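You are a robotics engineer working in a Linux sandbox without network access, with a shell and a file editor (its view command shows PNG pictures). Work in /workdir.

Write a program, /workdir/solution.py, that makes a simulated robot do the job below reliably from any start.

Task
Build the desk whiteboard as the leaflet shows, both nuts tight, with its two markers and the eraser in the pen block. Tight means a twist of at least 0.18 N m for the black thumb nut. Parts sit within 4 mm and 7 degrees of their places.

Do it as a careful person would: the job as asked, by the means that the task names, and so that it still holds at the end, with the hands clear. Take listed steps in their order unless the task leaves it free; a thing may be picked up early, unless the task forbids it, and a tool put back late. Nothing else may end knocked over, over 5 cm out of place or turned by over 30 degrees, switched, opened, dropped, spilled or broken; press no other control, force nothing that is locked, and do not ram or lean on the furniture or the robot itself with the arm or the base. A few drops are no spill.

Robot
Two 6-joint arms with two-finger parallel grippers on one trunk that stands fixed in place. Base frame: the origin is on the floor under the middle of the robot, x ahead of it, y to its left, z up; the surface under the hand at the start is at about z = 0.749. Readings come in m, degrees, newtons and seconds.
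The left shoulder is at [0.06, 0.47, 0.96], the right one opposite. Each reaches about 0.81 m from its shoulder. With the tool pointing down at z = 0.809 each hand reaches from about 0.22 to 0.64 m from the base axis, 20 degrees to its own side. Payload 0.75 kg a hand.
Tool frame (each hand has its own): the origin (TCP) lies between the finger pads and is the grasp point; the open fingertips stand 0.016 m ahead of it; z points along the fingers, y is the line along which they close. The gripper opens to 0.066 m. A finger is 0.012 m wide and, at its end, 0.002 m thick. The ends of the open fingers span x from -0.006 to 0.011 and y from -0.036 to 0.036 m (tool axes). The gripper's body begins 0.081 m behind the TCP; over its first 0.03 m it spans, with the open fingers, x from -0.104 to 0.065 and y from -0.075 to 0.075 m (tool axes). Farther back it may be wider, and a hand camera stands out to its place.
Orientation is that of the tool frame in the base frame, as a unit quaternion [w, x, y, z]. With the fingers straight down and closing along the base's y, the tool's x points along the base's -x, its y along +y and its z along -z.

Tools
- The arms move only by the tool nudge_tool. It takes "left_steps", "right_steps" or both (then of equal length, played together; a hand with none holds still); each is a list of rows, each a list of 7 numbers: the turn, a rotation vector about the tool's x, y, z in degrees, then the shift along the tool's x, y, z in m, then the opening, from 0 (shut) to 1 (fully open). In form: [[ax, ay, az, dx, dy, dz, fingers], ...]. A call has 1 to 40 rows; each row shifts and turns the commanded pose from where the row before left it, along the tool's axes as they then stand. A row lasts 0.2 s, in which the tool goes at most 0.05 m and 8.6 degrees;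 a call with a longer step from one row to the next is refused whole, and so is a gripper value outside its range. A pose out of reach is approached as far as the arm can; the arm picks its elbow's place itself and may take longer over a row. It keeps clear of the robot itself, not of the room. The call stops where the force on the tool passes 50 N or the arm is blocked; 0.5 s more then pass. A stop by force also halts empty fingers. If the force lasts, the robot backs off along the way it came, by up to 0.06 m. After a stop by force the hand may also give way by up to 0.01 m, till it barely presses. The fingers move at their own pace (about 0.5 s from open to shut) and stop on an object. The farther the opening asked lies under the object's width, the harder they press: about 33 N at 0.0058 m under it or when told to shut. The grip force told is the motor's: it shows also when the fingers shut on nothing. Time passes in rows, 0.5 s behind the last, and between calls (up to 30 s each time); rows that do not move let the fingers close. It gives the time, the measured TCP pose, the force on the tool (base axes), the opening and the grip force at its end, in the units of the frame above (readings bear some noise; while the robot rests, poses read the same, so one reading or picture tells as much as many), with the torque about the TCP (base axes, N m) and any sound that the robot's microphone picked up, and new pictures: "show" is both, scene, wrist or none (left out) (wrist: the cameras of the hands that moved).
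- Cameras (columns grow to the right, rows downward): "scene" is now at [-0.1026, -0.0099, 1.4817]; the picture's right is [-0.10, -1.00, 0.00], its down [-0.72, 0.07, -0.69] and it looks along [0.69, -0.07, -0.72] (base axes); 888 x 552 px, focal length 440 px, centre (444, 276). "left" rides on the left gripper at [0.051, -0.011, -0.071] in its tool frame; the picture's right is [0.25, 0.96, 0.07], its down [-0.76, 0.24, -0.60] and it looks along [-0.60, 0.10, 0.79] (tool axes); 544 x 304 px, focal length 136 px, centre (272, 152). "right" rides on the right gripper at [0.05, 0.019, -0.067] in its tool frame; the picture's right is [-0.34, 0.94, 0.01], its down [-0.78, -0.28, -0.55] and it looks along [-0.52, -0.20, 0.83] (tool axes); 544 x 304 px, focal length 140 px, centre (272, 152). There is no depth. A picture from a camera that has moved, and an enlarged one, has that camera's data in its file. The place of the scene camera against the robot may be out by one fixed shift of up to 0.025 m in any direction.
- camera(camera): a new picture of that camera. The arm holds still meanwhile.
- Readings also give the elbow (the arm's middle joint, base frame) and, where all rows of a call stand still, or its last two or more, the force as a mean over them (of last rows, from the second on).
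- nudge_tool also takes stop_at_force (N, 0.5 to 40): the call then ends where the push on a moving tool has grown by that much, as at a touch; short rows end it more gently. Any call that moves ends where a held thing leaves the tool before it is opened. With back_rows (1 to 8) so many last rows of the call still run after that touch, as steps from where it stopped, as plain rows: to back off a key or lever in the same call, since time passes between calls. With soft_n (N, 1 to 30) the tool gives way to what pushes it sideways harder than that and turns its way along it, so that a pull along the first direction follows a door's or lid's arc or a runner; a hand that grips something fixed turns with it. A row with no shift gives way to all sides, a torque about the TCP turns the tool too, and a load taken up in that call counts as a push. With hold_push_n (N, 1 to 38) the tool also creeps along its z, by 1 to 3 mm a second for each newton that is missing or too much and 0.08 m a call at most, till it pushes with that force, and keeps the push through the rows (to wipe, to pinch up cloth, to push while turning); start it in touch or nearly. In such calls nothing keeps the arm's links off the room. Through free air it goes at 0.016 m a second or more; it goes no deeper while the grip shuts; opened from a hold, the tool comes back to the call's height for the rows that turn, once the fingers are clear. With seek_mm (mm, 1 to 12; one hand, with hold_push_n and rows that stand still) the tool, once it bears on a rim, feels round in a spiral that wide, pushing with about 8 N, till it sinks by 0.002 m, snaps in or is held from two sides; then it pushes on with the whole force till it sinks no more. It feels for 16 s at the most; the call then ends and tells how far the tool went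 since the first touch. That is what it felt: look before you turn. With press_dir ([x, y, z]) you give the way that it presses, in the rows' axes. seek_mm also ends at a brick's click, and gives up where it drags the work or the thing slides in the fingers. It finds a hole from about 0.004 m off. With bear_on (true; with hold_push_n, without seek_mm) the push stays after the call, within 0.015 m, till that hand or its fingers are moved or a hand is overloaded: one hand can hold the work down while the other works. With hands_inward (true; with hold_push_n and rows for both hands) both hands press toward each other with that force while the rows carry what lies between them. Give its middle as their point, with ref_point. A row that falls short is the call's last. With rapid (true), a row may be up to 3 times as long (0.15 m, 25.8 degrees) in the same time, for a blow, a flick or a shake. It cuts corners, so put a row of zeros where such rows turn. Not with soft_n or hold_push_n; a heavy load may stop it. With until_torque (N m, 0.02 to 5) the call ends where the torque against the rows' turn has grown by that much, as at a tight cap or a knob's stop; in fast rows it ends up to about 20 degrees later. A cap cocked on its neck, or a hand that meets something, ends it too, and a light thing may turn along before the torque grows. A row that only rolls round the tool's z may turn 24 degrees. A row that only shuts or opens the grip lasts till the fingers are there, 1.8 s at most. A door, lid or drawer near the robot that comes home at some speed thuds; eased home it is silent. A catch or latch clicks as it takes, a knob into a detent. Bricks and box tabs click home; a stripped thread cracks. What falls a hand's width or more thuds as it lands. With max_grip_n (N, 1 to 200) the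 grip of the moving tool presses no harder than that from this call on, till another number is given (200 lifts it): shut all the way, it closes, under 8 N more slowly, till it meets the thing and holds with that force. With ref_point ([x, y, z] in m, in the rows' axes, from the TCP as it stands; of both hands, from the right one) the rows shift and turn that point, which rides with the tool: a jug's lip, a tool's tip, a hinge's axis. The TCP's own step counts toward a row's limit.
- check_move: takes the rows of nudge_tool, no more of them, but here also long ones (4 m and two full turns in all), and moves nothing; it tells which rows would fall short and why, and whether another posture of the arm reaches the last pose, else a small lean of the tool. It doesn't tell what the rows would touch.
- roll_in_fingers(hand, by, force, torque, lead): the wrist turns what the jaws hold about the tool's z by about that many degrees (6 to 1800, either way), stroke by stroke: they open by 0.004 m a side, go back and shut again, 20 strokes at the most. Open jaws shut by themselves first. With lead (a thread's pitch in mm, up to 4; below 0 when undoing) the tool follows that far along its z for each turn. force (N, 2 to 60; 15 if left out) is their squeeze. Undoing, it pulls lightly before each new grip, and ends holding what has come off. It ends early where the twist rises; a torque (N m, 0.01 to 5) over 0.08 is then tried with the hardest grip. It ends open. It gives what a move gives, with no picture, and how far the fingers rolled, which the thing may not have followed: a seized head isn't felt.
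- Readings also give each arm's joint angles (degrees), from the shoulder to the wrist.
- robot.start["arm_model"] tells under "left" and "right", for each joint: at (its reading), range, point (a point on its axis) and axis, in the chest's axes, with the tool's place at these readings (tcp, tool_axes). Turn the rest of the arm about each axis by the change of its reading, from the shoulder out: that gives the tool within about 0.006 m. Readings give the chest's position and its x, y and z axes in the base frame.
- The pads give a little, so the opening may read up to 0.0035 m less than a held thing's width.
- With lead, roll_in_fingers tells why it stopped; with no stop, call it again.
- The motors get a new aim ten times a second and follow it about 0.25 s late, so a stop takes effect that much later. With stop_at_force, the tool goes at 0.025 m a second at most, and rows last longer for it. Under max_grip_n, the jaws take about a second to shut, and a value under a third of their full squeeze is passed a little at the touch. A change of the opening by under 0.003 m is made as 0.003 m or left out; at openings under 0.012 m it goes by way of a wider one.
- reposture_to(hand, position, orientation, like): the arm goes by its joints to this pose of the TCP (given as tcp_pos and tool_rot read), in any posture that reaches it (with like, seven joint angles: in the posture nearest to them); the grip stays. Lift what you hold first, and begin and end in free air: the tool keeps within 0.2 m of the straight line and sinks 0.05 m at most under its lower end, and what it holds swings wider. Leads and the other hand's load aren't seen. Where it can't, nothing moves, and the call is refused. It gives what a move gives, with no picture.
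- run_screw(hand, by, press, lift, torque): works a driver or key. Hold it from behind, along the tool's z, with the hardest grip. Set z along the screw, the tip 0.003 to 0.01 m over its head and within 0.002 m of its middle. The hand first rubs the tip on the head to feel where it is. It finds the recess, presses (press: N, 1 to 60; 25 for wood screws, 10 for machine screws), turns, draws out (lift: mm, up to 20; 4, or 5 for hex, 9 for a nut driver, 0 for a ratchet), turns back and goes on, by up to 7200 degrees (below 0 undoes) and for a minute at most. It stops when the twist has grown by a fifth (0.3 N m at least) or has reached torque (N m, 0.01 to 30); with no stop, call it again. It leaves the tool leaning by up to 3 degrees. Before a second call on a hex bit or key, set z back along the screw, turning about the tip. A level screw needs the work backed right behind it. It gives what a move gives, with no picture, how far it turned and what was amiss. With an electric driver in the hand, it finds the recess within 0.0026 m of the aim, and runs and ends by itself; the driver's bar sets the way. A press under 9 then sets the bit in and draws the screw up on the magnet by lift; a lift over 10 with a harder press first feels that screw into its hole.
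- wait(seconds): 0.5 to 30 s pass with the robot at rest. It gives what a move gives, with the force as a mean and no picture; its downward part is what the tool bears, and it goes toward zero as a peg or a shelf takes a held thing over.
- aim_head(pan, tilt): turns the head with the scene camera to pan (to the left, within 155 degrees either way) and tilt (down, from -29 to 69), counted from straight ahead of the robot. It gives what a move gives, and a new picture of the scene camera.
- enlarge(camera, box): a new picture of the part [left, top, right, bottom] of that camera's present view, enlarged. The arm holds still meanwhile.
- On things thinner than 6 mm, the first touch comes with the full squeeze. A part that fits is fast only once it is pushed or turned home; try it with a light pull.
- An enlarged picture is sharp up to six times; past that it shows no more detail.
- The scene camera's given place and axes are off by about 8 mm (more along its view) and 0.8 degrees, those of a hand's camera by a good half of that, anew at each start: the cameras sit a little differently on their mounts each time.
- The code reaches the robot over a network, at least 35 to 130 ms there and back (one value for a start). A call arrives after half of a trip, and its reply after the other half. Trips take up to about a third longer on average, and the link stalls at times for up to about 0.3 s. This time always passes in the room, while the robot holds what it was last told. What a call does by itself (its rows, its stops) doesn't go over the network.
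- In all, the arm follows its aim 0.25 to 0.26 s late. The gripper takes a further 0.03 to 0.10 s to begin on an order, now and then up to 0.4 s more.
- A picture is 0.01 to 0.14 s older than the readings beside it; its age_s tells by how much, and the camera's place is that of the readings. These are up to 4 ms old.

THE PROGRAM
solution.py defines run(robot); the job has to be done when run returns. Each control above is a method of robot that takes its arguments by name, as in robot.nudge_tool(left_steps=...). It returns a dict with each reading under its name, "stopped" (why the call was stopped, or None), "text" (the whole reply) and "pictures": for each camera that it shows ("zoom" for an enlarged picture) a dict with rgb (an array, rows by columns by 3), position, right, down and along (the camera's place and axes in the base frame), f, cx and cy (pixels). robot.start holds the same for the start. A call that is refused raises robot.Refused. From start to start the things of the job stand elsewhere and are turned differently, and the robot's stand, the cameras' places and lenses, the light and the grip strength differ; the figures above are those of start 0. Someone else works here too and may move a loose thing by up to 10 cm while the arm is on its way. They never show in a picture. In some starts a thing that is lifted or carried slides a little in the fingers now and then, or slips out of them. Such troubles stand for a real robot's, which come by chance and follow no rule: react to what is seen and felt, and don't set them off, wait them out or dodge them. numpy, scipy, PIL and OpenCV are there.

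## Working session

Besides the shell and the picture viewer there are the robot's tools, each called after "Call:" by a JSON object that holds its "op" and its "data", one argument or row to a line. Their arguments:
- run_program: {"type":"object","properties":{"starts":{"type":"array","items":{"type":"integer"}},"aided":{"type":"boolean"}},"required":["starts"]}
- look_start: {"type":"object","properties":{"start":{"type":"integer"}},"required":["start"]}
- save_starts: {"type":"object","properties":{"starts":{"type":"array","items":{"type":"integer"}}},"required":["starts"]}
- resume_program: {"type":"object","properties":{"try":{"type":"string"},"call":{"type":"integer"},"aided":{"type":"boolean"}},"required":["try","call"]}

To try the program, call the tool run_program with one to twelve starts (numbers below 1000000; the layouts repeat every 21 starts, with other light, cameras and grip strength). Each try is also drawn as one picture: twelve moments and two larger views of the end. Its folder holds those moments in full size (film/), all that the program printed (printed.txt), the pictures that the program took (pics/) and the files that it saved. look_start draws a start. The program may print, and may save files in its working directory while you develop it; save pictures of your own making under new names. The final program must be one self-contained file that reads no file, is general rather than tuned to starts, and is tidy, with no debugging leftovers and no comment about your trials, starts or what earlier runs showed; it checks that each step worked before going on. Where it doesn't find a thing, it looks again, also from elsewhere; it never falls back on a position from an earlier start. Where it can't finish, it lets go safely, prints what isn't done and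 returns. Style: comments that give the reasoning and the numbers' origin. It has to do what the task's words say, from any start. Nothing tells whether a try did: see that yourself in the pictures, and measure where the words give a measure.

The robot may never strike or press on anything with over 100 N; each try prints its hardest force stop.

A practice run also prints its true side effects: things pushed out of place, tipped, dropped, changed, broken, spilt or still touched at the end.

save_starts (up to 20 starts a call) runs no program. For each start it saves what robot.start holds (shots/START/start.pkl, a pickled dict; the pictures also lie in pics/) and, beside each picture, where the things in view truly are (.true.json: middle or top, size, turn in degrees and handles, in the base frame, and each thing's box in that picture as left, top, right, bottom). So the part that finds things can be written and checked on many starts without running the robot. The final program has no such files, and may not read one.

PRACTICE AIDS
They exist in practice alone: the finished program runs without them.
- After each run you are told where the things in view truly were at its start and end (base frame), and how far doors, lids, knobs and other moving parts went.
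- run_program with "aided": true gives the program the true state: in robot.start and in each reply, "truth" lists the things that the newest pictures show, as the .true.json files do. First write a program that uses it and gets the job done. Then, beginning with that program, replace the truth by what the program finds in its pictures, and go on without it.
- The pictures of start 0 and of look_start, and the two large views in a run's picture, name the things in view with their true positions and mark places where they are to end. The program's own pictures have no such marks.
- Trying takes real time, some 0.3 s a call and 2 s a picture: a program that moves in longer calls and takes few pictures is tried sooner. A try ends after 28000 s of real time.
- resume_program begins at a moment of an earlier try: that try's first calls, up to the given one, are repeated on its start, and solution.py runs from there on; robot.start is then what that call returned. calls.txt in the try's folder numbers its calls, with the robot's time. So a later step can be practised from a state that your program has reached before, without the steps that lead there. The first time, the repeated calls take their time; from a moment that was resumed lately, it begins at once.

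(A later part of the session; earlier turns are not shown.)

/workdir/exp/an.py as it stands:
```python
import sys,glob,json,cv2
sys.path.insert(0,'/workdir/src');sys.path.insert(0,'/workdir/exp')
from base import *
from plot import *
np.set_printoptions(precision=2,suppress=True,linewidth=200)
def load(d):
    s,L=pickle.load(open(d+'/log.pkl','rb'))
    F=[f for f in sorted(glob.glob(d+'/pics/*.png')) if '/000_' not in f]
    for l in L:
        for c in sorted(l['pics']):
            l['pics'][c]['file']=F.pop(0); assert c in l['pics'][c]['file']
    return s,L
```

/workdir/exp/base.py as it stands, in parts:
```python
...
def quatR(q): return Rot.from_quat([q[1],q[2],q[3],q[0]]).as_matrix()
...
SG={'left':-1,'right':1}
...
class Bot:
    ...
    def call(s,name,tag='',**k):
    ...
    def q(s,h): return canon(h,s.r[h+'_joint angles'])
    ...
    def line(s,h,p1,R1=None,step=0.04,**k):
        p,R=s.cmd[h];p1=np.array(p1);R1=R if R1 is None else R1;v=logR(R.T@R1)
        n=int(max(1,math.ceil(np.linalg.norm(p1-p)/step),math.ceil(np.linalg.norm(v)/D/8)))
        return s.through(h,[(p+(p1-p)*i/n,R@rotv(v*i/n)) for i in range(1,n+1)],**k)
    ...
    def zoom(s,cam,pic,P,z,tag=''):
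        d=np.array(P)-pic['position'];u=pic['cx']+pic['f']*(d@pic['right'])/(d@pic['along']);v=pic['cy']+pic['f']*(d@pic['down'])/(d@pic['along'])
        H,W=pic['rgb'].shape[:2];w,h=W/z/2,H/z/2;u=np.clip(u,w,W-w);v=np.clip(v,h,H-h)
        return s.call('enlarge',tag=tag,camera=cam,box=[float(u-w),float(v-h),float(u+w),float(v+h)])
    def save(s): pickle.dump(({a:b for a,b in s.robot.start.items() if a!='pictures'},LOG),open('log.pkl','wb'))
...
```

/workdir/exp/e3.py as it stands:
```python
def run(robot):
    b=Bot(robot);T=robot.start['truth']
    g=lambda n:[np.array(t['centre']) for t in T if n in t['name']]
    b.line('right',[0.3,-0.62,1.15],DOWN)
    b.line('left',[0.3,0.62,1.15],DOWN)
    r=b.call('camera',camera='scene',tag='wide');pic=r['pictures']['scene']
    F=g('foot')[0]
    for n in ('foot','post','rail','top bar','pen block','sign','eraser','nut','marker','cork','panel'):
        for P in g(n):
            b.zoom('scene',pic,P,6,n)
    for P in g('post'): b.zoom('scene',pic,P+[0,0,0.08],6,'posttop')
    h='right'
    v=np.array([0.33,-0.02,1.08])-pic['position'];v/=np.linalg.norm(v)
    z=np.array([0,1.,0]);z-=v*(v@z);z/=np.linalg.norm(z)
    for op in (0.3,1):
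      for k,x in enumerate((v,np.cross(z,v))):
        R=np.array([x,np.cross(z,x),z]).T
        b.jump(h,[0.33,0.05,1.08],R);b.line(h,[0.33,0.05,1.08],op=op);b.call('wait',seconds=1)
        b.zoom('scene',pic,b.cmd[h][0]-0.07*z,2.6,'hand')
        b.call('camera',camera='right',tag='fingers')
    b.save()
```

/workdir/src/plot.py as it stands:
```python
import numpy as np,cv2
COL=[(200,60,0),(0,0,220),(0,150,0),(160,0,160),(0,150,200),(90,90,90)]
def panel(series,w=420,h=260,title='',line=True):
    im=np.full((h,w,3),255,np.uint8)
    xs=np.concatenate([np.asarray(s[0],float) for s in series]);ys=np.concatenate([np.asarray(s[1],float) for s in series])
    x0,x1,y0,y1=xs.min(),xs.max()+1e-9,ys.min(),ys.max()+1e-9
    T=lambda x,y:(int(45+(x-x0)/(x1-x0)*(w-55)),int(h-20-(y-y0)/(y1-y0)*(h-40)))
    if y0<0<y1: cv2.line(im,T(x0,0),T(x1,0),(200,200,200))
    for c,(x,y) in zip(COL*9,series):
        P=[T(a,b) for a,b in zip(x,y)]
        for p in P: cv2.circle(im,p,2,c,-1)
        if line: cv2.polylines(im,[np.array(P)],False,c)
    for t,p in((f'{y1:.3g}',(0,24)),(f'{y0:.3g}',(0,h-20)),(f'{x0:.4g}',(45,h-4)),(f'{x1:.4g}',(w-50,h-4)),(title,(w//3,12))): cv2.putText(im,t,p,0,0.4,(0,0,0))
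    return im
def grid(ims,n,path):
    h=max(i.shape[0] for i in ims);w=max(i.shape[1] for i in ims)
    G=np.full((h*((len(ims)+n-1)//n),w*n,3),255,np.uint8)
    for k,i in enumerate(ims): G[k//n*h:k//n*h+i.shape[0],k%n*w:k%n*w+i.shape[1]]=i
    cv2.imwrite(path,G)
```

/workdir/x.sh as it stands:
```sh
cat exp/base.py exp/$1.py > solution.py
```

View /workdir/v/q.png

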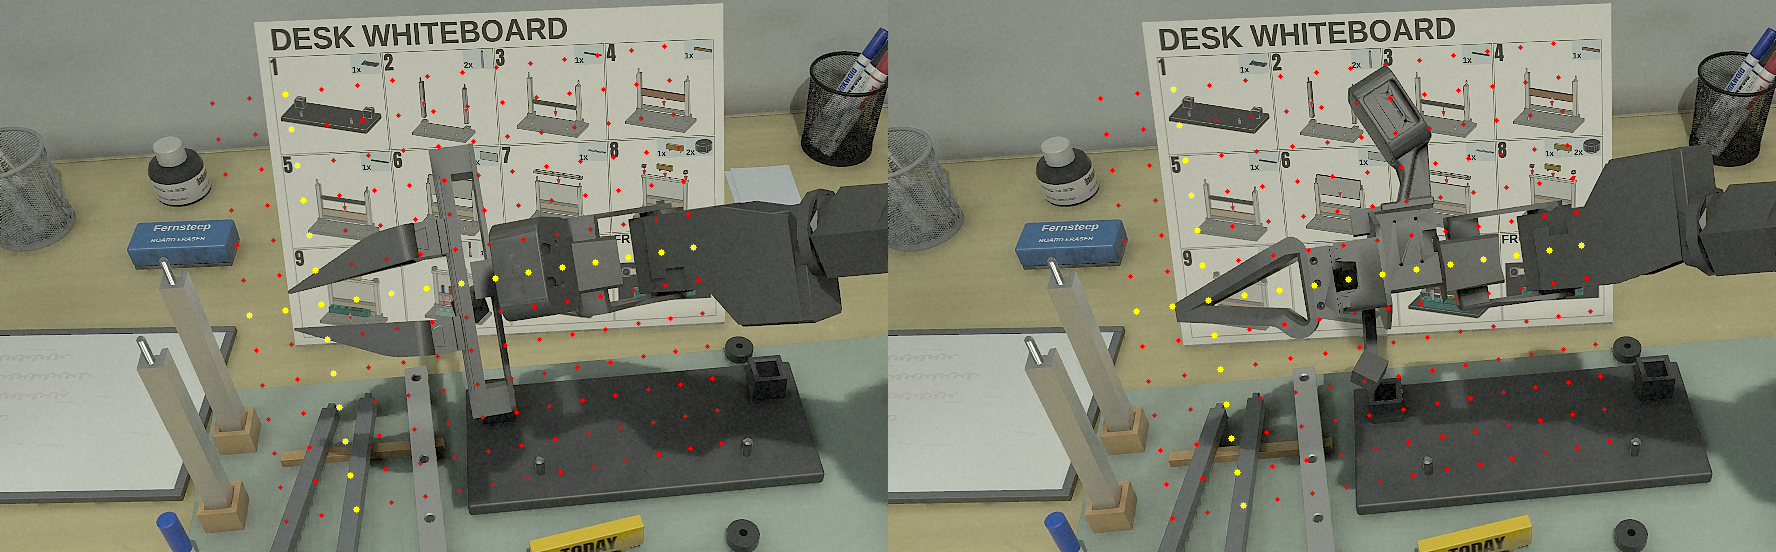

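```bash
cd /workdir; python3 - <<'E'
exec(open('exp/an.py').read())
d='runs/007_start8';s,L=load(d)
H=[l for l in L if l['tag']=='hand']
ims=[]
for k,(l,tip,wr) in enumerate(zip(H[:2],[(292,311),(1177-888,310)],[(662,253),(1550-888,250)])):
    p=l['pics']['zoom'];im=cv2.imread(p['file']);im=np.clip(255*(im/255.)**0.7,0,255).astype(np.uint8)
    P=np.array(l['last']['right_tcp_pos']);R=quatR(l['last']['right_tool_rot'])
    ax=1-k
    Z,A=np.meshgrid(np.arange(30,-230,-1/3.3),np.arange(-125,90,1/3.3))
    X=np.zeros(Z.shape+(3,));X[...,2]=Z/1000;X[...,ax]=A/1000
    dd=P+X@R.T-p['position'];u=p['cx']+p['f']*(dd@p['right'])/(dd@p['along']);v=p['cy']+p['f']*(dd@p['down'])/(dd@p['along'])
    o=cv2.remap(im,u.astype('f4'),v.astype('f4'),cv2.INTER_CUBIC)
    for z in range(20,-230,-20):
        x=int((30-z)*3.3);cv2.line(o,(x,0),(x,o.shape[0]),(0,0,255) if z else (0,255,255));cv2.putText(o,str(z),(x+2,12),0,.4,(255,0,0))
    for a in range(-120,90,20):
        y=int((a+125)*3.3);cv2.line(o,(0,y),(o.shape[1],y),(0,0,255) if a else (0,255,255));cv2.putText(o,str(a),(2,y-2),0,.4,(255,0,0))
    ims.append(o)
grid(ims,2,'v/q.png')
Z=[l for l in L if l['pics']]
ims=[cv2.imread(list(Z[i]['pics'].values())[0]['file']) for i in (1,16,4,8)]
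grid(ims,2,'v/p.png')
E
```

```text
(no output)
```

View /workdir/v/q.png

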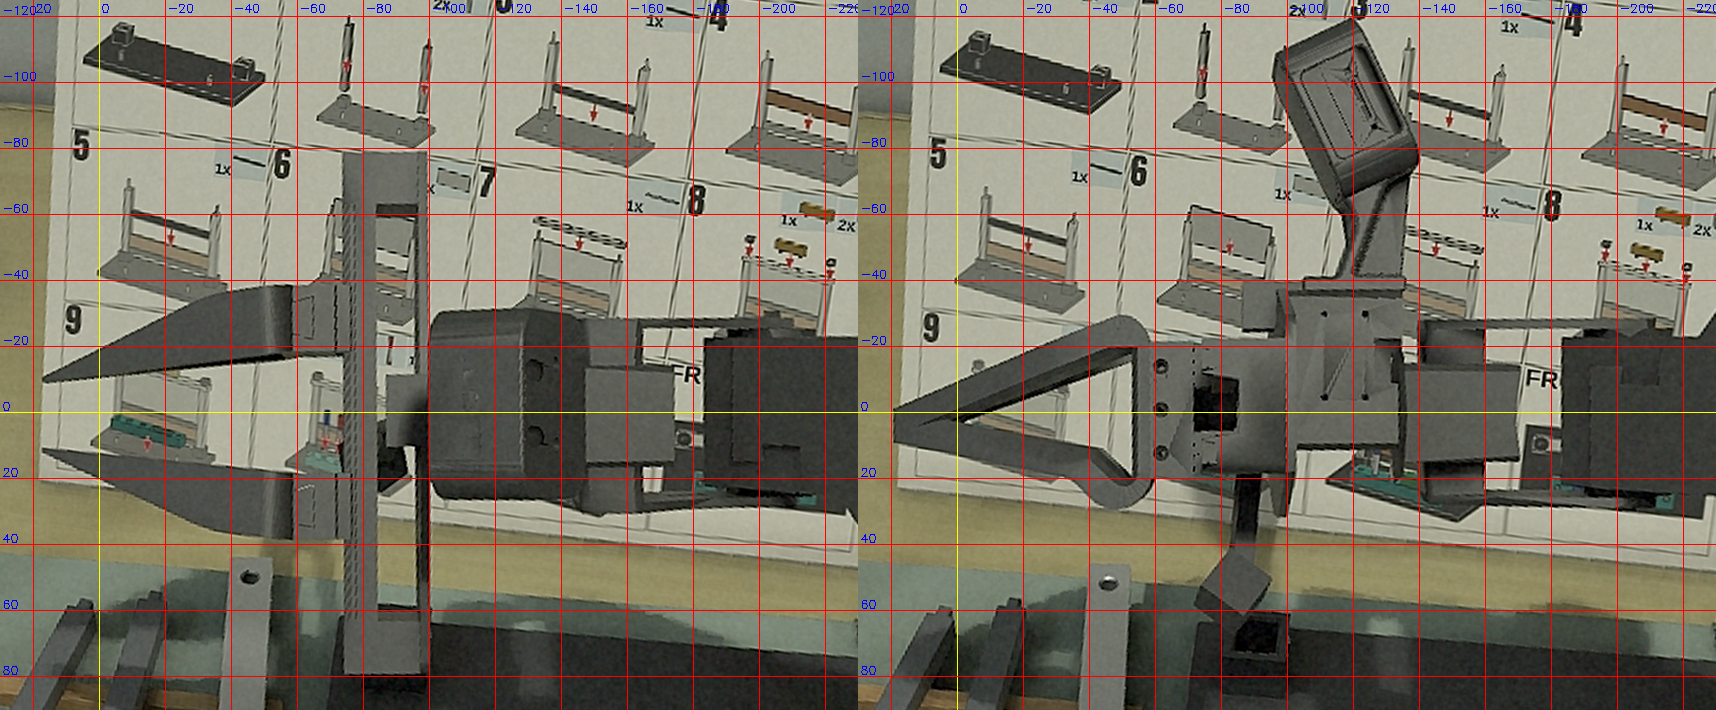

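View /workdir/v/p.png

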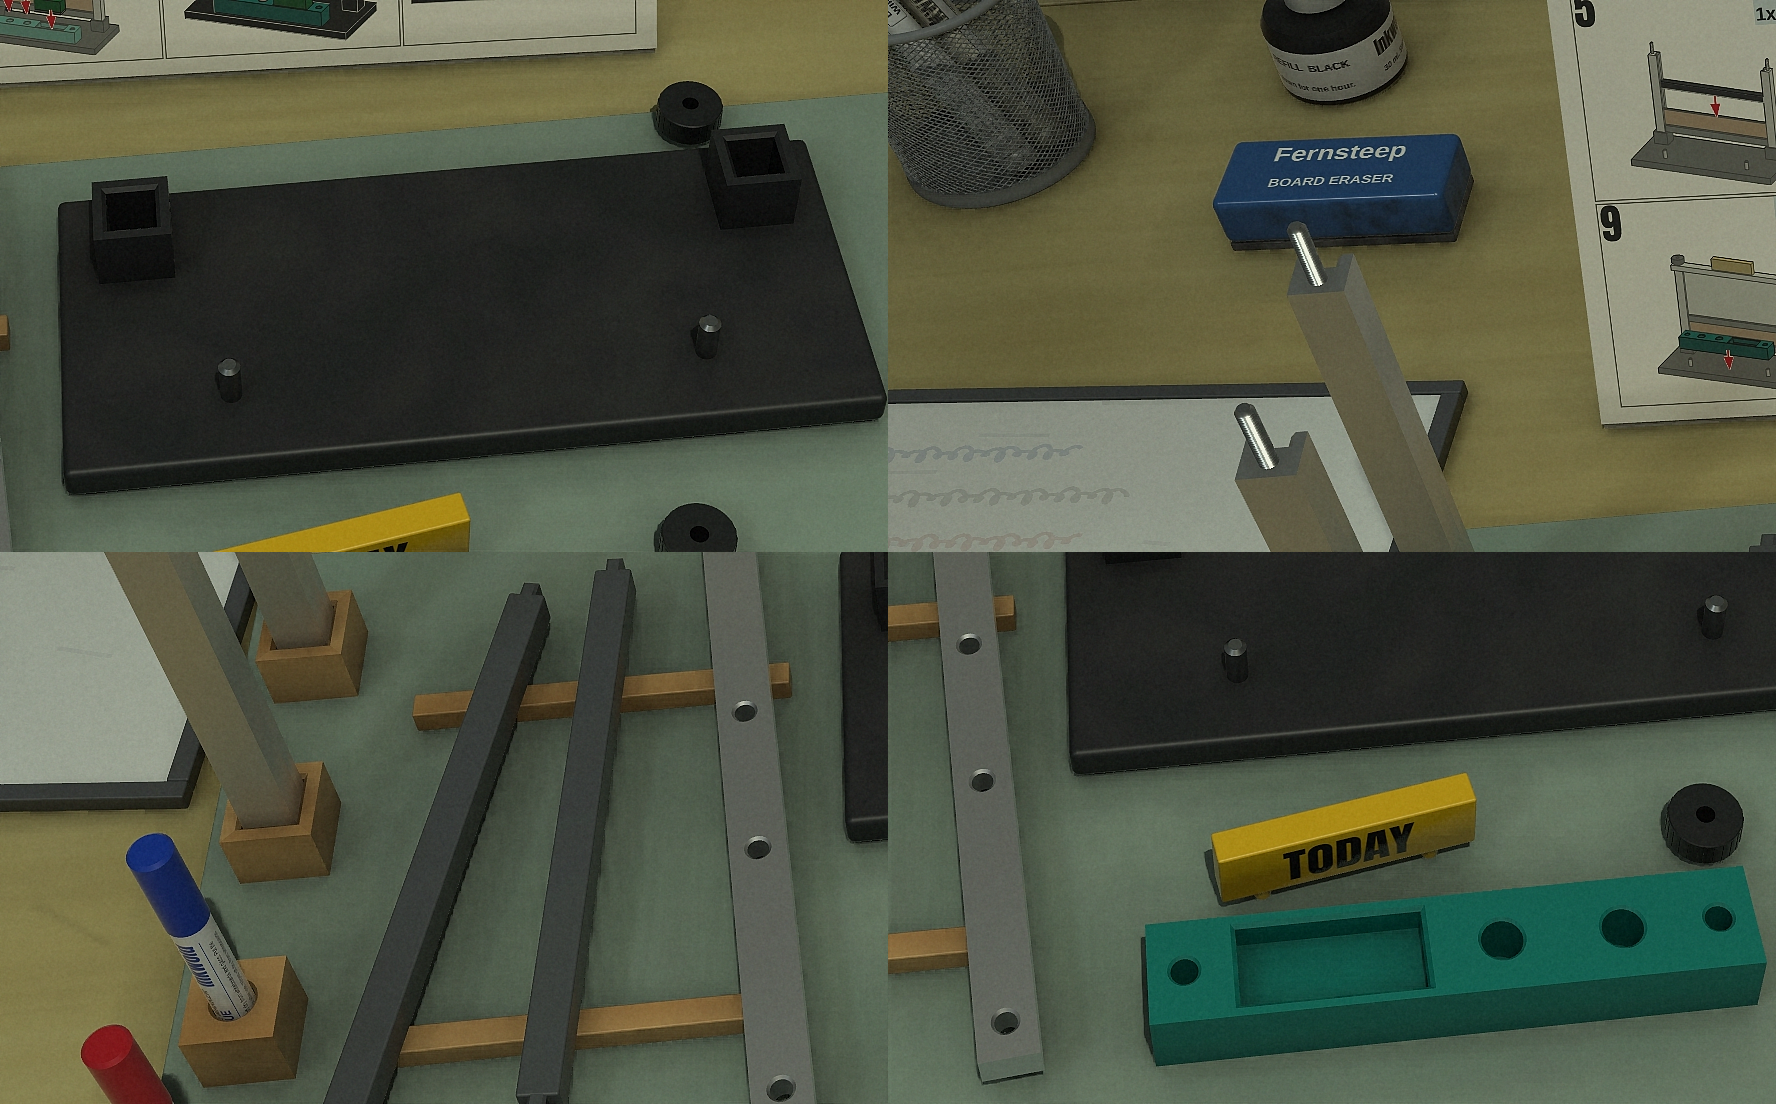

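```bash
cd /workdir
cat > exp/e4.py <<'E'
def run(robot):
    b=Bot(robot);T=robot.start['truth']
    g=lambda n:[np.array(t['centre']) for t in T if n in t['name']]
    rows={}
    for h in SG:
        p,R=b.cmd[h];p1=np.array([0.25,-0.62*SG[h],1.15]);d=R.T@(p1-p)
        rows[h+'_steps']=[[0,0,0,*(d/14),1]]*14;b.cmd[h]=(p1,R)
    b.call('nudge_tool',**rows)
    F=g('foot')[0]
    r=b.call('aim_head',pan=math.degrees(math.atan2(F[1],F[0]+.1)),tilt=47,tag='wide');pic=r['pictures']['scene']
    b.zoom('scene',pic,F+[-0.06,0,0.03],1.7,'all')
    for y in (0.2,-0.2): b.zoom('scene',pic,F+[-0.06,y,0.03],3,'half')
    for x in (0.08,-0.15):
        for y in (0.33,0.11,-0.11,-0.33): b.zoom('scene',pic,F+[x,y,0.0 if (x<0 or y<0.3) else 0.08],5.5,'tile')
    b.save()
E
sh x.sh e4
```

```text
(no output)
```

Call:
{"op": "run_program", "data": {
  "starts": [0,1,2,3,4,5,6,7,8,9,10,11],
  "aided": true
}}

```text
start 0: the program ran to its end; ended at 5 s after 13 calls; force stops 0; side effects: none; picture: runs/008_start0/film.png
truly, at the start (base frame, m): grooved post middle [0.455, 0.257, 0.866], turned -174.0 degrees; grooved post middle [0.388, 0.223, 0.866], turned -11.0 degrees; cross rail middle [0.363, 0.188, 0.775], turned -170.0 degrees; cork strip middle [0.423, -0.363, 0.775], turned -157.0 degrees; cross rail middle [0.381, 0.136, 0.775], turned -174.0 degrees; white panel middle [0.44, -0.421, 0.81], turned -158.0 degrees; top bar middle [0.379, 0.1, 0.774], turned -177.0 degrees; yellow sign middle [0.26, -0.253, 0.776], turned 83.0 degrees; pen block middle [0.278, -0.087, 0.772], turned -112.0 degrees; slim blue marker middle [0.234, 0.233, 0.817], turned 133.0 degrees; slim red marker middle [0.298, 0.24, 0.817], turned 20.0 degrees;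 green eraser middle [0.349, -0.234, 0.774], turned -154.0 degrees; black thumb nut middle [0.526, -0.278, 0.765], turned -33.0 degrees; framing board middle [0.394, -0.098, 0.767], turned -84.0 degrees; memo board foot middle [0.453, -0.091, 0.779], turned -84.0 degrees; whiteboard leaflet middle [0.715, 0.045, 0.882], turned -84.0 degrees
truly, at the end (base frame, m): grooved post middle [0.455, 0.257, 0.866], turned -174.0 degrees; grooved post middle [0.388, 0.223, 0.866], turned -11.0 degrees; cross rail middle [0.363, 0.188, 0.775], turned -170.0 degrees; cork strip middle [0.423, -0.363, 0.775], turned -157.0 degrees; cross rail middle [0.381, 0.136, 0.775], turned -174.0 degrees; white panel middle [0.44, -0.421, 0.81], turned -158.0 degrees; top bar middle [0.379, 0.1, 0.774], turned -177.0 degrees; yellow sign middle [0.26, -0.253, 0.776], turned 83.0 degrees; pen block middle [0.278, -0.087, 0.772], turned -112.0 degrees; slim blue marker middle [0.234, 0.233, 0.817], turned 133.0 degrees; slim red marker middle [0.298, 0.24, 0.817], turned 20.0 degrees; green eraser middle [0.349, -0.234, 0.774], turned -154.0 degrees; black thumb nut middle [0.526, -0.278, 0.765], turned -33.0 degrees; plus key middle [0.389, 0.669, 0.765], slid to -0.0 (shut 0.0, open 0.002); equals key middle [0.384, 0.697, 0.765], slid to -0.0 (shut 0.0, open 0.002); zero key middle [0.379, 0.725, 0.765], slid to -0.0 (shut 0.0, open 0.002)
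truly, parts that move: plus key slides from 0 (shut) to 2 (open) mm: -0 at the start, -0 to -0 on the way, -0 at the end; equals key slides from 0 (shut) to 2 (open) mm: -0 at the start, -0 to -0 on the way, -0 at the end; zero key slides from 0 (shut) to 2 (open) mm: -0 at the start, -0 to -0 on the way, -0 at the end

start 1: the program ran to its end; ended at 6 s after 13 calls; force stops 0; side effects: none; picture: runs/008_start1/film.png
truly, at the start (base frame, m): grooved post middle [0.583, 0.321, 0.854], turned 177.0 degrees; grooved post middle [0.533, 0.315, 0.854], turned 179.0 degrees; cross rail middle [0.525, 0.256, 0.767], turned 1.0 degrees; cork strip middle [0.502, -0.267, 0.768], turned 179.0 degrees; cross rail middle [0.524, 0.212, 0.767], turned -177.0 degrees; white panel middle [0.49, -0.328, 0.801], turned 17.0 degrees; top bar middle [0.518, 0.177, 0.766], turned -174.0 degrees; yellow sign middle [0.561, -0.397, 0.76], turned 22.0 degrees; pen block middle [0.403, 0.007, 0.765], turned 100.0 degrees; slim blue marker middle [0.397, 0.318, 0.808], turned -75.0 degrees; slim red marker middle [0.458, 0.316, 0.808], turned 166.0 degrees; green eraser middle [0.588, -0.216, 0.766], turned 119.0 degrees; black thumb nut middle [0.46, -0.072, 0.758], turned 75.0 degrees; black thumb nut middle [0.471, 0.034, 0.758], turned -40.0 degrees; framing board middle [0.508, -0.014, 0.76], turned -91.0 degrees; memo board foot middle [0.564, -0.015, 0.771], turned -91.0 degrees
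truly, at the end (base frame, m): grooved post middle [0.583, 0.321, 0.854], turned 177.0 degrees; grooved post middle [0.533, 0.315, 0.854], turned 179.0 degrees; cross rail middle [0.525, 0.256, 0.767], turned 1.0 degrees; cork strip middle [0.502, -0.267, 0.768], turned 179.0 degrees; cross rail middle [0.524, 0.212, 0.767], turned -177.0 degrees; white panel middle [0.49, -0.328, 0.801], turned 17.0 degrees; top bar middle [0.518, 0.177, 0.766], turned -174.0 degrees; yellow sign middle [0.561, -0.397, 0.76], turned 22.0 degrees; pen block middle [0.403, 0.007, 0.765], turned 100.0 degrees; slim blue marker middle [0.397, 0.318, 0.808], turned -75.0 degrees; slim red marker middle [0.458, 0.316, 0.808], turned 166.0 degrees; green eraser middle [0.588, -0.216, 0.766], turned 119.0 degrees; black thumb nut middle [0.46, -0.072, 0.758], turned 75.0 degrees; black thumb nut middle [0.471, 0.034, 0.758], turned -40.0 degrees

start 2: the program ran to its end; ended at 5 s after 13 calls; force stops 0; side effects: none; picture: runs/008_start2/film.png
truly, at the start (base frame, m): grooved post middle [0.506, 0.294, 0.86], turned -172.0 degrees; grooved post middle [0.45, 0.27, 0.86], turned 179.0 degrees; cross rail middle [0.433, 0.228, 0.772], turned -173.0 degrees; cork strip middle [0.448, -0.3, 0.772], turned -179.0 degrees; cross rail middle [0.437, 0.189, 0.772], turned 10.0 degrees; white panel middle [0.449, -0.362, 0.806], turned 160.0 degrees; top bar middle [0.447, 0.142, 0.771], turned -165.0 degrees; yellow sign middle [0.314, -0.16, 0.768], turned -1.0 degrees; pen block middle [0.315, 0.012, 0.769], turned -70.0 degrees; slim blue marker middle [0.315, 0.292, 0.813], turned 53.0 degrees; slim red marker middle [0.378, 0.293, 0.813], turned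 145.0 degrees; green eraser middle [0.366, -0.392, 0.771], turned -174.0 degrees; black thumb nut middle [0.382, -0.158, 0.763], turned 69.0 degrees; black thumb nut middle [0.511, -0.245, 0.763], turned -31.0 degrees; framing board middle [0.442, -0.041, 0.765], turned -89.0 degrees; memo board foot middle [0.5, -0.04, 0.776], turned -89.0 degrees
truly, at the end (base frame, m): grooved post middle [0.506, 0.294, 0.86], turned -172.0 degrees; grooved post middle [0.45, 0.27, 0.86], turned 179.0 degrees; cross rail middle [0.433, 0.228, 0.772], turned -173.0 degrees; cork strip middle [0.448, -0.3, 0.772], turned -179.0 degrees; cross rail middle [0.437, 0.189, 0.772], turned 10.0 degrees; white panel middle [0.449, -0.362, 0.806], turned 160.0 degrees; top bar middle [0.447, 0.142, 0.771], turned -165.0 degrees; yellow sign middle [0.314, -0.16, 0.768], turned -1.0 degrees; pen block middle [0.315, 0.012, 0.769], turned -70.0 degrees; slim blue marker middle [0.315, 0.292, 0.813], turned 53.0 degrees; slim red marker middle [0.378, 0.293, 0.813], turned 145.0 degrees; green eraser middle [0.366, -0.392, 0.771], turned -174.0 degrees; black thumb nut middle [0.382, -0.158, 0.763], turned 69.0 degrees; black thumb nut middle [0.511, -0.245, 0.763], turned -31.0 degrees

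start 3: the program ran to its end; ended at 6 s after 13 calls; force stops 0; side effects: none; picture: runs/008_start3/film.png
truly, at the start (base frame, m): grooved post middle [0.546, 0.376, 0.866], turned 178.0 degrees; grooved post middle [0.466, 0.379, 0.866], turned -91.0 degrees; cross rail middle [0.441, 0.333, 0.774], turned 175.0 degrees; cork strip middle [0.416, -0.228, 0.775], turned -158.0 degrees; cross rail middle [0.449, 0.289, 0.774], turned 177.0 degrees; white panel middle [0.422, -0.3, 0.81], turned 178.0 degrees; top bar middle [0.441, 0.221, 0.773], turned 178.0 degrees; yellow sign middle [0.3, -0.063, 0.775], turned -134.0 degrees; pen block middle [0.337, 0.097, 0.771], turned -69.0 degrees; slim blue marker middle [0.322, 0.384, 0.817], turned 76.0 degrees; slim red marker middle [0.387, 0.382, 0.817], turned -85.0 degrees; green eraser middle [0.494, -0.34, 0.773], turned -5.0 degrees; black thumb nut middle [0.25, -0.178, 0.761], turned 88.0 degrees; black thumb nut middle [0.568, -0.144, 0.765], turned 175.0 degrees; framing board middle [0.434, 0.033, 0.767], turned -92.0 degrees; memo board foot middle [0.494, 0.03, 0.778], turned -92.0 degrees
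truly, at the end (base frame, m): grooved post middle [0.546, 0.376, 0.866], turned 178.0 degrees; grooved post middle [0.466, 0.379, 0.866], turned -91.0 degrees; cross rail middle [0.441, 0.333, 0.774], turned 175.0 degrees; cork strip middle [0.416, -0.228, 0.775], turned -158.0 degrees; cross rail middle [0.449, 0.289, 0.774], turned 177.0 degrees; white panel middle [0.422, -0.3, 0.81], turned 178.0 degrees; top bar middle [0.441, 0.221, 0.773], turned 178.0 degrees; yellow sign middle [0.3, -0.063, 0.775], turned -134.0 degrees; pen block middle [0.337, 0.097, 0.771], turned -69.0 degrees; slim blue marker middle [0.322, 0.384, 0.817], turned 76.0 degrees; slim red marker middle [0.387, 0.382, 0.817], turned -85.0 degrees; green eraser middle [0.494, -0.34, 0.773], turned -5.0 degrees; black thumb nut middle [0.25, -0.178, 0.761], turned 88.0 degrees; black thumb nut middle [0.568, -0.144, 0.765], turned 175.0 degrees

start 4: the program ran to its end; ended at 6 s after 13 calls; force stops 0; side effects: none; picture: runs/008_start4/film.png
truly, at the start (base frame, m): grooved post middle [0.466, 0.411, 0.858], turned -92.0 degrees; grooved post middle [0.391, 0.428, 0.858], turned -87.0 degrees; cross rail middle [0.386, 0.364, 0.772], turned -169.0 degrees; cork strip middle [0.435, -0.145, 0.773], turned -174.0 degrees; cross rail middle [0.379, 0.319, 0.772], turned -169.0 degrees; white panel middle [0.442, -0.204, 0.805], turned 173.0 degrees; top bar middle [0.4, 0.282, 0.772], turned -169.0 degrees; yellow sign middle [0.388, -0.098, 0.773], turned -82.0 degrees; pen block middle [0.315, 0.1, 0.77], turned 92.0 degrees; slim blue marker middle [0.317, 0.419, 0.812], turned -157.0 degrees; slim red marker middle [0.257, 0.413, 0.812], turned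 164.0 degrees; green eraser middle [0.277, -0.186, 0.769], turned -142.0 degrees; black thumb nut middle [0.25, 0.042, 0.755], turned -61.0 degrees; black thumb nut middle [0.513, -0.072, 0.764], turned 87.0 degrees; framing board middle [0.408, 0.104, 0.766], turned -84.0 degrees; memo board foot middle [0.463, 0.11, 0.776], turned -84.0 degrees
truly, at the end (base frame, m): grooved post middle [0.466, 0.411, 0.858], turned -92.0 degrees; grooved post middle [0.391, 0.428, 0.858], turned -87.0 degrees; cross rail middle [0.386, 0.364, 0.772], turned -169.0 degrees; cork strip middle [0.435, -0.145, 0.773], turned -174.0 degrees; cross rail middle [0.379, 0.319, 0.772], turned -169.0 degrees; white panel middle [0.442, -0.204, 0.805], turned 173.0 degrees; top bar middle [0.4, 0.282, 0.772], turned -169.0 degrees; yellow sign middle [0.388, -0.098, 0.773], turned -82.0 degrees; pen block middle [0.315, 0.1, 0.77], turned 92.0 degrees; slim blue marker middle [0.317, 0.419, 0.812], turned -157.0 degrees; slim red marker middle [0.257, 0.413, 0.812], turned 164.0 degrees; green eraser middle [0.277, -0.186, 0.769], turned -142.0 degrees; black thumb nut middle [0.25, 0.042, 0.755], turned -61.0 degrees; black thumb nut middle [0.513, -0.072, 0.764], turned 87.0 degrees

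start 5: the program ran to its end; ended at 6 s after 13 calls; force stops 0; side effects: none; picture: runs/008_start5/film.png
truly, at the start (base frame, m): grooved post middle [0.592, 0.334, 0.859], turned 176.0 degrees; grooved post middle [0.513, 0.339, 0.859], turned 174.0 degrees; cross rail middle [0.488, 0.292, 0.768], turned 180.0 degrees; cork strip middle [0.461, -0.273, 0.768], turned -164.0 degrees; cross rail middle [0.486, 0.232, 0.768], turned 1.0 degrees; white panel middle [0.451, -0.337, 0.803], turned 176.0 degrees; top bar middle [0.497, 0.182, 0.767], turned -169.0 degrees; yellow sign middle [0.52, -0.297, 0.769], turned 175.0 degrees; pen block middle [0.316, 0.042, 0.765], turned -95.0 degrees; slim blue marker middle [0.369, 0.348, 0.81], turned 80.0 degrees; slim red marker middle [0.434, 0.344, 0.81], turned -84.0 degrees; green eraser middle [0.4, -0.131, 0.767], turned -31.0 degrees; black thumb nut middle [0.48, -0.228, 0.758], turned 9.0 degrees; black thumb nut middle [0.43, 0.092, 0.758], turned 130.0 degrees; framing board middle [0.471, -0.006, 0.76], turned -94.0 degrees; memo board foot middle [0.531, -0.009, 0.772], turned -94.0 degrees
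truly, at the end (base frame, m): grooved post middle [0.592, 0.334, 0.859], turned 176.0 degrees; grooved post middle [0.513, 0.339, 0.859], turned 174.0 degrees; cross rail middle [0.488, 0.292, 0.768], turned 180.0 degrees; cork strip middle [0.461, -0.273, 0.768], turned -164.0 degrees; cross rail middle [0.486, 0.232, 0.768], turned 1.0 degrees; white panel middle [0.451, -0.337, 0.803], turned 176.0 degrees; top bar middle [0.497, 0.182, 0.767], turned -169.0 degrees; yellow sign middle [0.52, -0.297, 0.769], turned 175.0 degrees; pen block middle [0.316, 0.042, 0.765], turned -95.0 degrees; slim blue marker middle [0.369, 0.348, 0.81], turned 80.0 degrees; slim red marker middle [0.434, 0.344, 0.81], turned -84.0 degrees; green eraser middle [0.4, -0.131, 0.767], turned -31.0 degrees; black thumb nut middle [0.48, -0.228, 0.758], turned 9.0 degrees; black thumb nut middle [0.43, 0.092, 0.758], turned 130.0 degrees

start 6: the program ran to its end; ended at 5 s after 13 calls; force stops 0; side effects: none; picture: runs/008_start6/film.png
truly, at the start (base frame, m): grooved post middle [0.533, 0.448, 0.858], turned -171.0 degrees; grooved post middle [0.455, 0.441, 0.858], turned 91.0 degrees; cross rail middle [0.434, 0.386, 0.767], turned 7.0 degrees; cork strip middle [0.488, -0.17, 0.767], turned -175.0 degrees; cross rail middle [0.458, 0.325, 0.767], turned -170.0 degrees; white panel middle [0.494, -0.234, 0.802], turned -175.0 degrees; top bar middle [0.444, 0.286, 0.766], turned -173.0 degrees; yellow sign middle [0.641, -0.175, 0.756], turned -52.0 degrees; pen block middle [0.35, 0.129, 0.764], turned 89.0 degrees; slim blue marker middle [0.312, 0.428, 0.809], turned 120.0 degrees; slim red marker middle [0.376, 0.434, 0.809], turned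 161.0 degrees; green eraser middle [0.519, -0.107, 0.766], turned 46.0 degrees; black thumb nut middle [0.35, 0.0, 0.758], turned -67.0 degrees; black thumb nut middle [0.441, -0.011, 0.758], turned 53.0 degrees; framing board middle [0.465, 0.095, 0.76], turned -85.0 degrees; memo board foot middle [0.524, 0.1, 0.771], turned -85.0 degrees
truly, at the end (base frame, m): grooved post middle [0.533, 0.448, 0.858], turned -171.0 degrees; grooved post middle [0.455, 0.441, 0.858], turned 91.0 degrees; cross rail middle [0.434, 0.386, 0.767], turned 7.0 degrees; cork strip middle [0.488, -0.17, 0.767], turned -175.0 degrees; cross rail middle [0.458, 0.325, 0.767], turned -170.0 degrees; white panel middle [0.494, -0.234, 0.802], turned -175.0 degrees; top bar middle [0.444, 0.286, 0.766], turned -173.0 degrees; yellow sign middle [0.641, -0.175, 0.756], turned -52.0 degrees; pen block middle [0.35, 0.129, 0.764], turned 89.0 degrees; slim blue marker middle [0.312, 0.428, 0.809], turned 120.0 degrees; slim red marker middle [0.376, 0.434, 0.809], turned 161.0 degrees; green eraser middle [0.519, -0.107, 0.766], turned 46.0 degrees; black thumb nut middle [0.35, 0.0, 0.758], turned -67.0 degrees; black thumb nut middle [0.441, -0.011, 0.758], turned 53.0 degrees

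start 7: the program ran to its end; ended at 5 s after 13 calls; force stops 0; side effects: none; picture: runs/008_start7/film.png
truly, at the start (base frame, m): grooved post middle [0.581, 0.335, 0.853], turned 107.0 degrees; grooved post middle [0.508, 0.357, 0.853], turned -176.0 degrees; cross rail middle [0.492, 0.299, 0.765], turned -176.0 degrees; cork strip middle [0.532, -0.217, 0.766], turned -177.0 degrees; cross rail middle [0.485, 0.258, 0.765], turned -169.0 degrees; white panel middle [0.531, -0.296, 0.799], turned 23.0 degrees; top bar middle [0.492, 0.204, 0.764], turned -167.0 degrees; yellow sign middle [0.399, -0.147, 0.77], turned 94.0 degrees; pen block middle [0.381, 0.024, 0.762], turned 111.0 degrees; slim blue marker middle [0.431, 0.352, 0.806], turned 46.0 degrees; slim red marker middle [0.37, 0.348, 0.806], turned 145.0 degrees; green eraser middle [0.694, -0.182, 0.761], turned -40.0 degrees; black thumb nut middle [0.495, -0.183, 0.756], turned 102.0 degrees; black thumb nut middle [0.435, -0.139, 0.756], turned 177.0 degrees; framing board middle [0.51, 0.023, 0.758], turned -86.0 degrees; memo board foot middle [0.567, 0.027, 0.769], turned -86.0 degrees
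truly, at the end (base frame, m): grooved post middle [0.581, 0.335, 0.853], turned 107.0 degrees; grooved post middle [0.508, 0.357, 0.853], turned -176.0 degrees; cross rail middle [0.492, 0.299, 0.765], turned -176.0 degrees; cork strip middle [0.532, -0.217, 0.766], turned -177.0 degrees; cross rail middle [0.485, 0.258, 0.765], turned -169.0 degrees; white panel middle [0.531, -0.296, 0.799], turned 23.0 degrees; top bar middle [0.492, 0.204, 0.764], turned -167.0 degrees; yellow sign middle [0.399, -0.147, 0.77], turned 94.0 degrees; pen block middle [0.381, 0.024, 0.762], turned 111.0 degrees; slim blue marker middle [0.431, 0.352, 0.806], turned 46.0 degrees; slim red marker middle [0.37, 0.348, 0.806], turned 145.0 degrees; green eraser middle [0.694, -0.182, 0.761], turned -40.0 degrees; black thumb nut middle [0.495, -0.183, 0.756], turned 102.0 degrees; black thumb nut middle [0.435, -0.139, 0.756], turned 177.0 degrees

start 8: the program ran to its end; ended at 6 s after 13 calls; force stops 0; side effects: none; picture: runs/008_start8/film.png
truly, at the start (base frame, m): grooved post middle [0.511, 0.18, 0.866], turned 174.0 degrees; grooved post middle [0.432, 0.188, 0.866], turned 174.0 degrees; cross rail middle [0.406, 0.13, 0.774], turned 163.0 degrees; cork strip middle [0.351, -0.426, 0.774], turned 174.0 degrees; cross rail middle [0.408, 0.083, 0.774], turned -9.0 degrees; white panel middle [0.344, -0.491, 0.809], turned 174.0 degrees; top bar middle [0.409, 0.022, 0.773], turned 179.0 degrees; yellow sign middle [0.33, -0.097, 0.775], turned -86.0 degrees; pen block middle [0.281, -0.123, 0.771], turned 84.0 degrees; slim blue marker middle [0.352, 0.196, 0.817], turned -72.0 degrees; slim red marker middle [0.288, 0.202, 0.817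], turned 151.0 degrees; green eraser middle [0.292, -0.374, 0.773], turned -43.0 degrees; black thumb nut middle [0.514, -0.28, 0.764], turned 138.0 degrees; black thumb nut middle [0.318, -0.222, 0.764], turned -16.0 degrees; memo board foot middle [0.437, -0.164, 0.778], turned -96.0 degrees; framing board middle [0.377, -0.158, 0.766], turned -96.0 degrees
truly, at the end (base frame, m): grooved post middle [0.511, 0.18, 0.866], turned 174.0 degrees; grooved post middle [0.432, 0.188, 0.866], turned 174.0 degrees; cross rail middle [0.406, 0.13, 0.774], turned 163.0 degrees; cork strip middle [0.351, -0.426, 0.774], turned 174.0 degrees; cross rail middle [0.408, 0.083, 0.774], turned -9.0 degrees; white panel middle [0.344, -0.491, 0.809], turned 174.0 degrees; top bar middle [0.409, 0.022, 0.773], turned 179.0 degrees; yellow sign middle [0.33, -0.097, 0.775], turned -86.0 degrees; pen block middle [0.281, -0.123, 0.771], turned 84.0 degrees; slim blue marker middle [0.352, 0.196, 0.817], turned -72.0 degrees; slim red marker middle [0.288, 0.202, 0.817], turned 151.0 degrees; green eraser middle [0.292, -0.374, 0.773], turned -43.0 degrees; black thumb nut middle [0.514, -0.28, 0.764], turned 138.0 degrees; black thumb nut middle [0.318, -0.222, 0.764], turned -16.0 degrees

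start 9: the program ran to its end; ended at 5 s after 13 calls; force stops 0; side effects: none; picture: runs/008_start9/film.png
truly, at the start (base frame, m): grooved post middle [0.498, 0.289, 0.861], turned 98.0 degrees; grooved post middle [0.419, 0.282, 0.861], turned -175.0 degrees; cross rail middle [0.393, 0.219, 0.769], turned 9.0 degrees; cork strip middle [0.47, -0.324, 0.77], turned -160.0 degrees; cross rail middle [0.409, 0.172, 0.769], turned -175.0 degrees; white panel middle [0.459, -0.395, 0.805], turned -175.0 degrees; top bar middle [0.413, 0.123, 0.768], turned -175.0 degrees; pen block middle [0.377, -0.083, 0.766], turned -87.0 degrees; slim blue marker middle [0.276, 0.27, 0.812], turned -56.0 degrees; slim red marker middle [0.34, 0.276, 0.812], turned -145.0 degrees; green eraser middle [0.279, -0.136, 0.768], turned 71.0 degrees; black thumb nut middle [0.327, -0.16, 0.76], turned -120.0 degrees; black thumb nut middle [0.601, -0.215, 0.76], turned 44.0 degrees; framing board middle [0.43, -0.065, 0.762], turned -85.0 degrees; memo board foot middle [0.489, -0.06, 0.773], turned -85.0 degrees
truly, at the end (base frame, m): grooved post middle [0.498, 0.289, 0.861], turned 98.0 degrees; grooved post middle [0.419, 0.282, 0.861], turned -175.0 degrees; cross rail middle [0.393, 0.219, 0.769], turned 9.0 degrees; cork strip middle [0.47, -0.324, 0.77], turned -160.0 degrees; cross rail middle [0.409, 0.172, 0.769], turned -175.0 degrees; white panel middle [0.459, -0.395, 0.805], turned -175.0 degrees; top bar middle [0.413, 0.123, 0.768], turned -175.0 degrees; pen block middle [0.377, -0.083, 0.766], turned -87.0 degrees; slim blue marker middle [0.276, 0.27, 0.812], turned -56.0 degrees; slim red marker middle [0.34, 0.276, 0.812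], turned -145.0 degrees; green eraser middle [0.279, -0.136, 0.768], turned 71.0 degrees; black thumb nut middle [0.327, -0.16, 0.76], turned -120.0 degrees; black thumb nut middle [0.601, -0.215, 0.76], turned 44.0 degrees

start 10: the program ran to its end; ended at 7 s after 13 calls; force stops 0; side effects: none; picture: runs/008_start10/film.png
truly, at the start (base frame, m): grooved post middle [0.567, 0.329, 0.864], turned -9.0 degrees; grooved post middle [0.466, 0.336, 0.864], turned -169.0 degrees; cross rail middle [0.459, 0.303, 0.774], turned 179.0 degrees; cork strip middle [0.413, -0.244, 0.778], turned 174.0 degrees; cross rail middle [0.464, 0.244, 0.777], turned 167.0 degrees; white panel middle [0.423, -0.302, 0.811], turned -169.0 degrees; top bar middle [0.464, 0.177, 0.776], turned 179.0 degrees; yellow sign middle [0.343, -0.123, 0.778], turned -126.0 degrees; pen block middle [0.338, 0.044, 0.774], turned 74.0 degrees; slim blue marker middle [0.416, 0.344, 0.818], turned 104.0 degrees; slim red marker middle [0.355, 0.35, 0.818], turned 43.0 degrees; green eraser middle [0.246, -0.221, 0.768], turned 90.0 degrees; black thumb nut middle [0.399, -0.022, 0.768], turned 175.0 degrees; black thumb nut middle [0.263, -0.053, 0.76], turned 170.0 degrees; framing board middle [0.439, 0.009, 0.77], turned -96.0 degrees; memo board foot middle [0.496, 0.004, 0.781], turned -96.0 degrees
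truly, at the end (base frame, m): grooved post middle [0.567, 0.329, 0.864], turned -9.0 degrees; grooved post middle [0.466, 0.336, 0.864], turned -169.0 degrees; cross rail middle [0.459, 0.303, 0.774], turned 179.0 degrees; cork strip middle [0.413, -0.244, 0.778], turned 174.0 degrees; cross rail middle [0.464, 0.244, 0.777], turned 167.0 degrees; white panel middle [0.423, -0.302, 0.811], turned -169.0 degrees; top bar middle [0.464, 0.177, 0.776], turned 179.0 degrees; yellow sign middle [0.343, -0.123, 0.778], turned -126.0 degrees; pen block middle [0.338, 0.044, 0.774], turned 74.0 degrees; slim blue marker middle [0.416, 0.344, 0.818], turned 104.0 degrees; slim red marker middle [0.355, 0.35, 0.818], turned 43.0 degrees; green eraser middle [0.246, -0.221, 0.768], turned 90.0 degrees; black thumb nut middle [0.399, -0.022, 0.768], turned 175.0 degrees; black thumb nut middle [0.263, -0.053, 0.76], turned 170.0 degrees

start 11: the program ran to its end; ended at 5 s after 13 calls; force stops 0; side effects: none; picture: runs/008_start11/film.png
truly, at the start (base frame, m): grooved post middle [0.527, 0.322, 0.86], turned 1.0 degrees; grooved post middle [0.448, 0.316, 0.86], turned -176.0 degrees; cross rail middle [0.434, 0.271, 0.769], turned -176.0 degrees; cork strip middle [0.475, -0.296, 0.769], turned -176.0 degrees; cross rail middle [0.439, 0.217, 0.769], turned 1.0 degrees; white panel middle [0.48, -0.36, 0.804], turned 4.0 degrees; top bar middle [0.441, 0.144, 0.768], turned -176.0 degrees; yellow sign middle [0.379, 0.018, 0.77], turned 94.0 degrees; pen block middle [0.422, -0.053, 0.766], turned -86.0 degrees; slim blue marker middle [0.369, 0.31, 0.811], turned -12.0 degrees; slim red marker middle [0.305, 0.305, 0.811], turned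 130.0 degrees; green eraser middle [0.335, -0.067, 0.768], turned -178.0 degrees; black thumb nut middle [0.338, -0.337, 0.76], turned -132.0 degrees; black thumb nut middle [0.638, -0.22, 0.753], turned 139.0 degrees; framing board middle [0.455, -0.03, 0.762], turned -86.0 degrees; memo board foot middle [0.514, -0.025, 0.773], turned -86.0 degrees
truly, at the end (base frame, m): grooved post middle [0.527, 0.322, 0.86], turned 1.0 degrees; grooved post middle [0.448, 0.316, 0.86], turned -176.0 degrees; cross rail middle [0.434, 0.271, 0.769], turned -176.0 degrees; cork strip middle [0.475, -0.296, 0.769], turned -176.0 degrees; cross rail middle [0.439, 0.217, 0.769], turned 1.0 degrees; white panel middle [0.48, -0.36, 0.804], turned 4.0 degrees; top bar middle [0.441, 0.144, 0.768], turned -176.0 degrees; yellow sign middle [0.379, 0.018, 0.77], turned 94.0 degrees; pen block middle [0.422, -0.053, 0.766], turned -86.0 degrees; slim blue marker middle [0.369, 0.31, 0.811], turned -12.0 degrees; slim red marker middle [0.305, 0.305, 0.811], turned 130.0 degrees; green eraser middle [0.335, -0.067, 0.768], turned -178.0 degrees; black thumb nut middle [0.338, -0.337, 0.76], turned -132.0 degrees; black thumb nut middle [0.638, -0.22, 0.753], turned 139.0 degrees
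```

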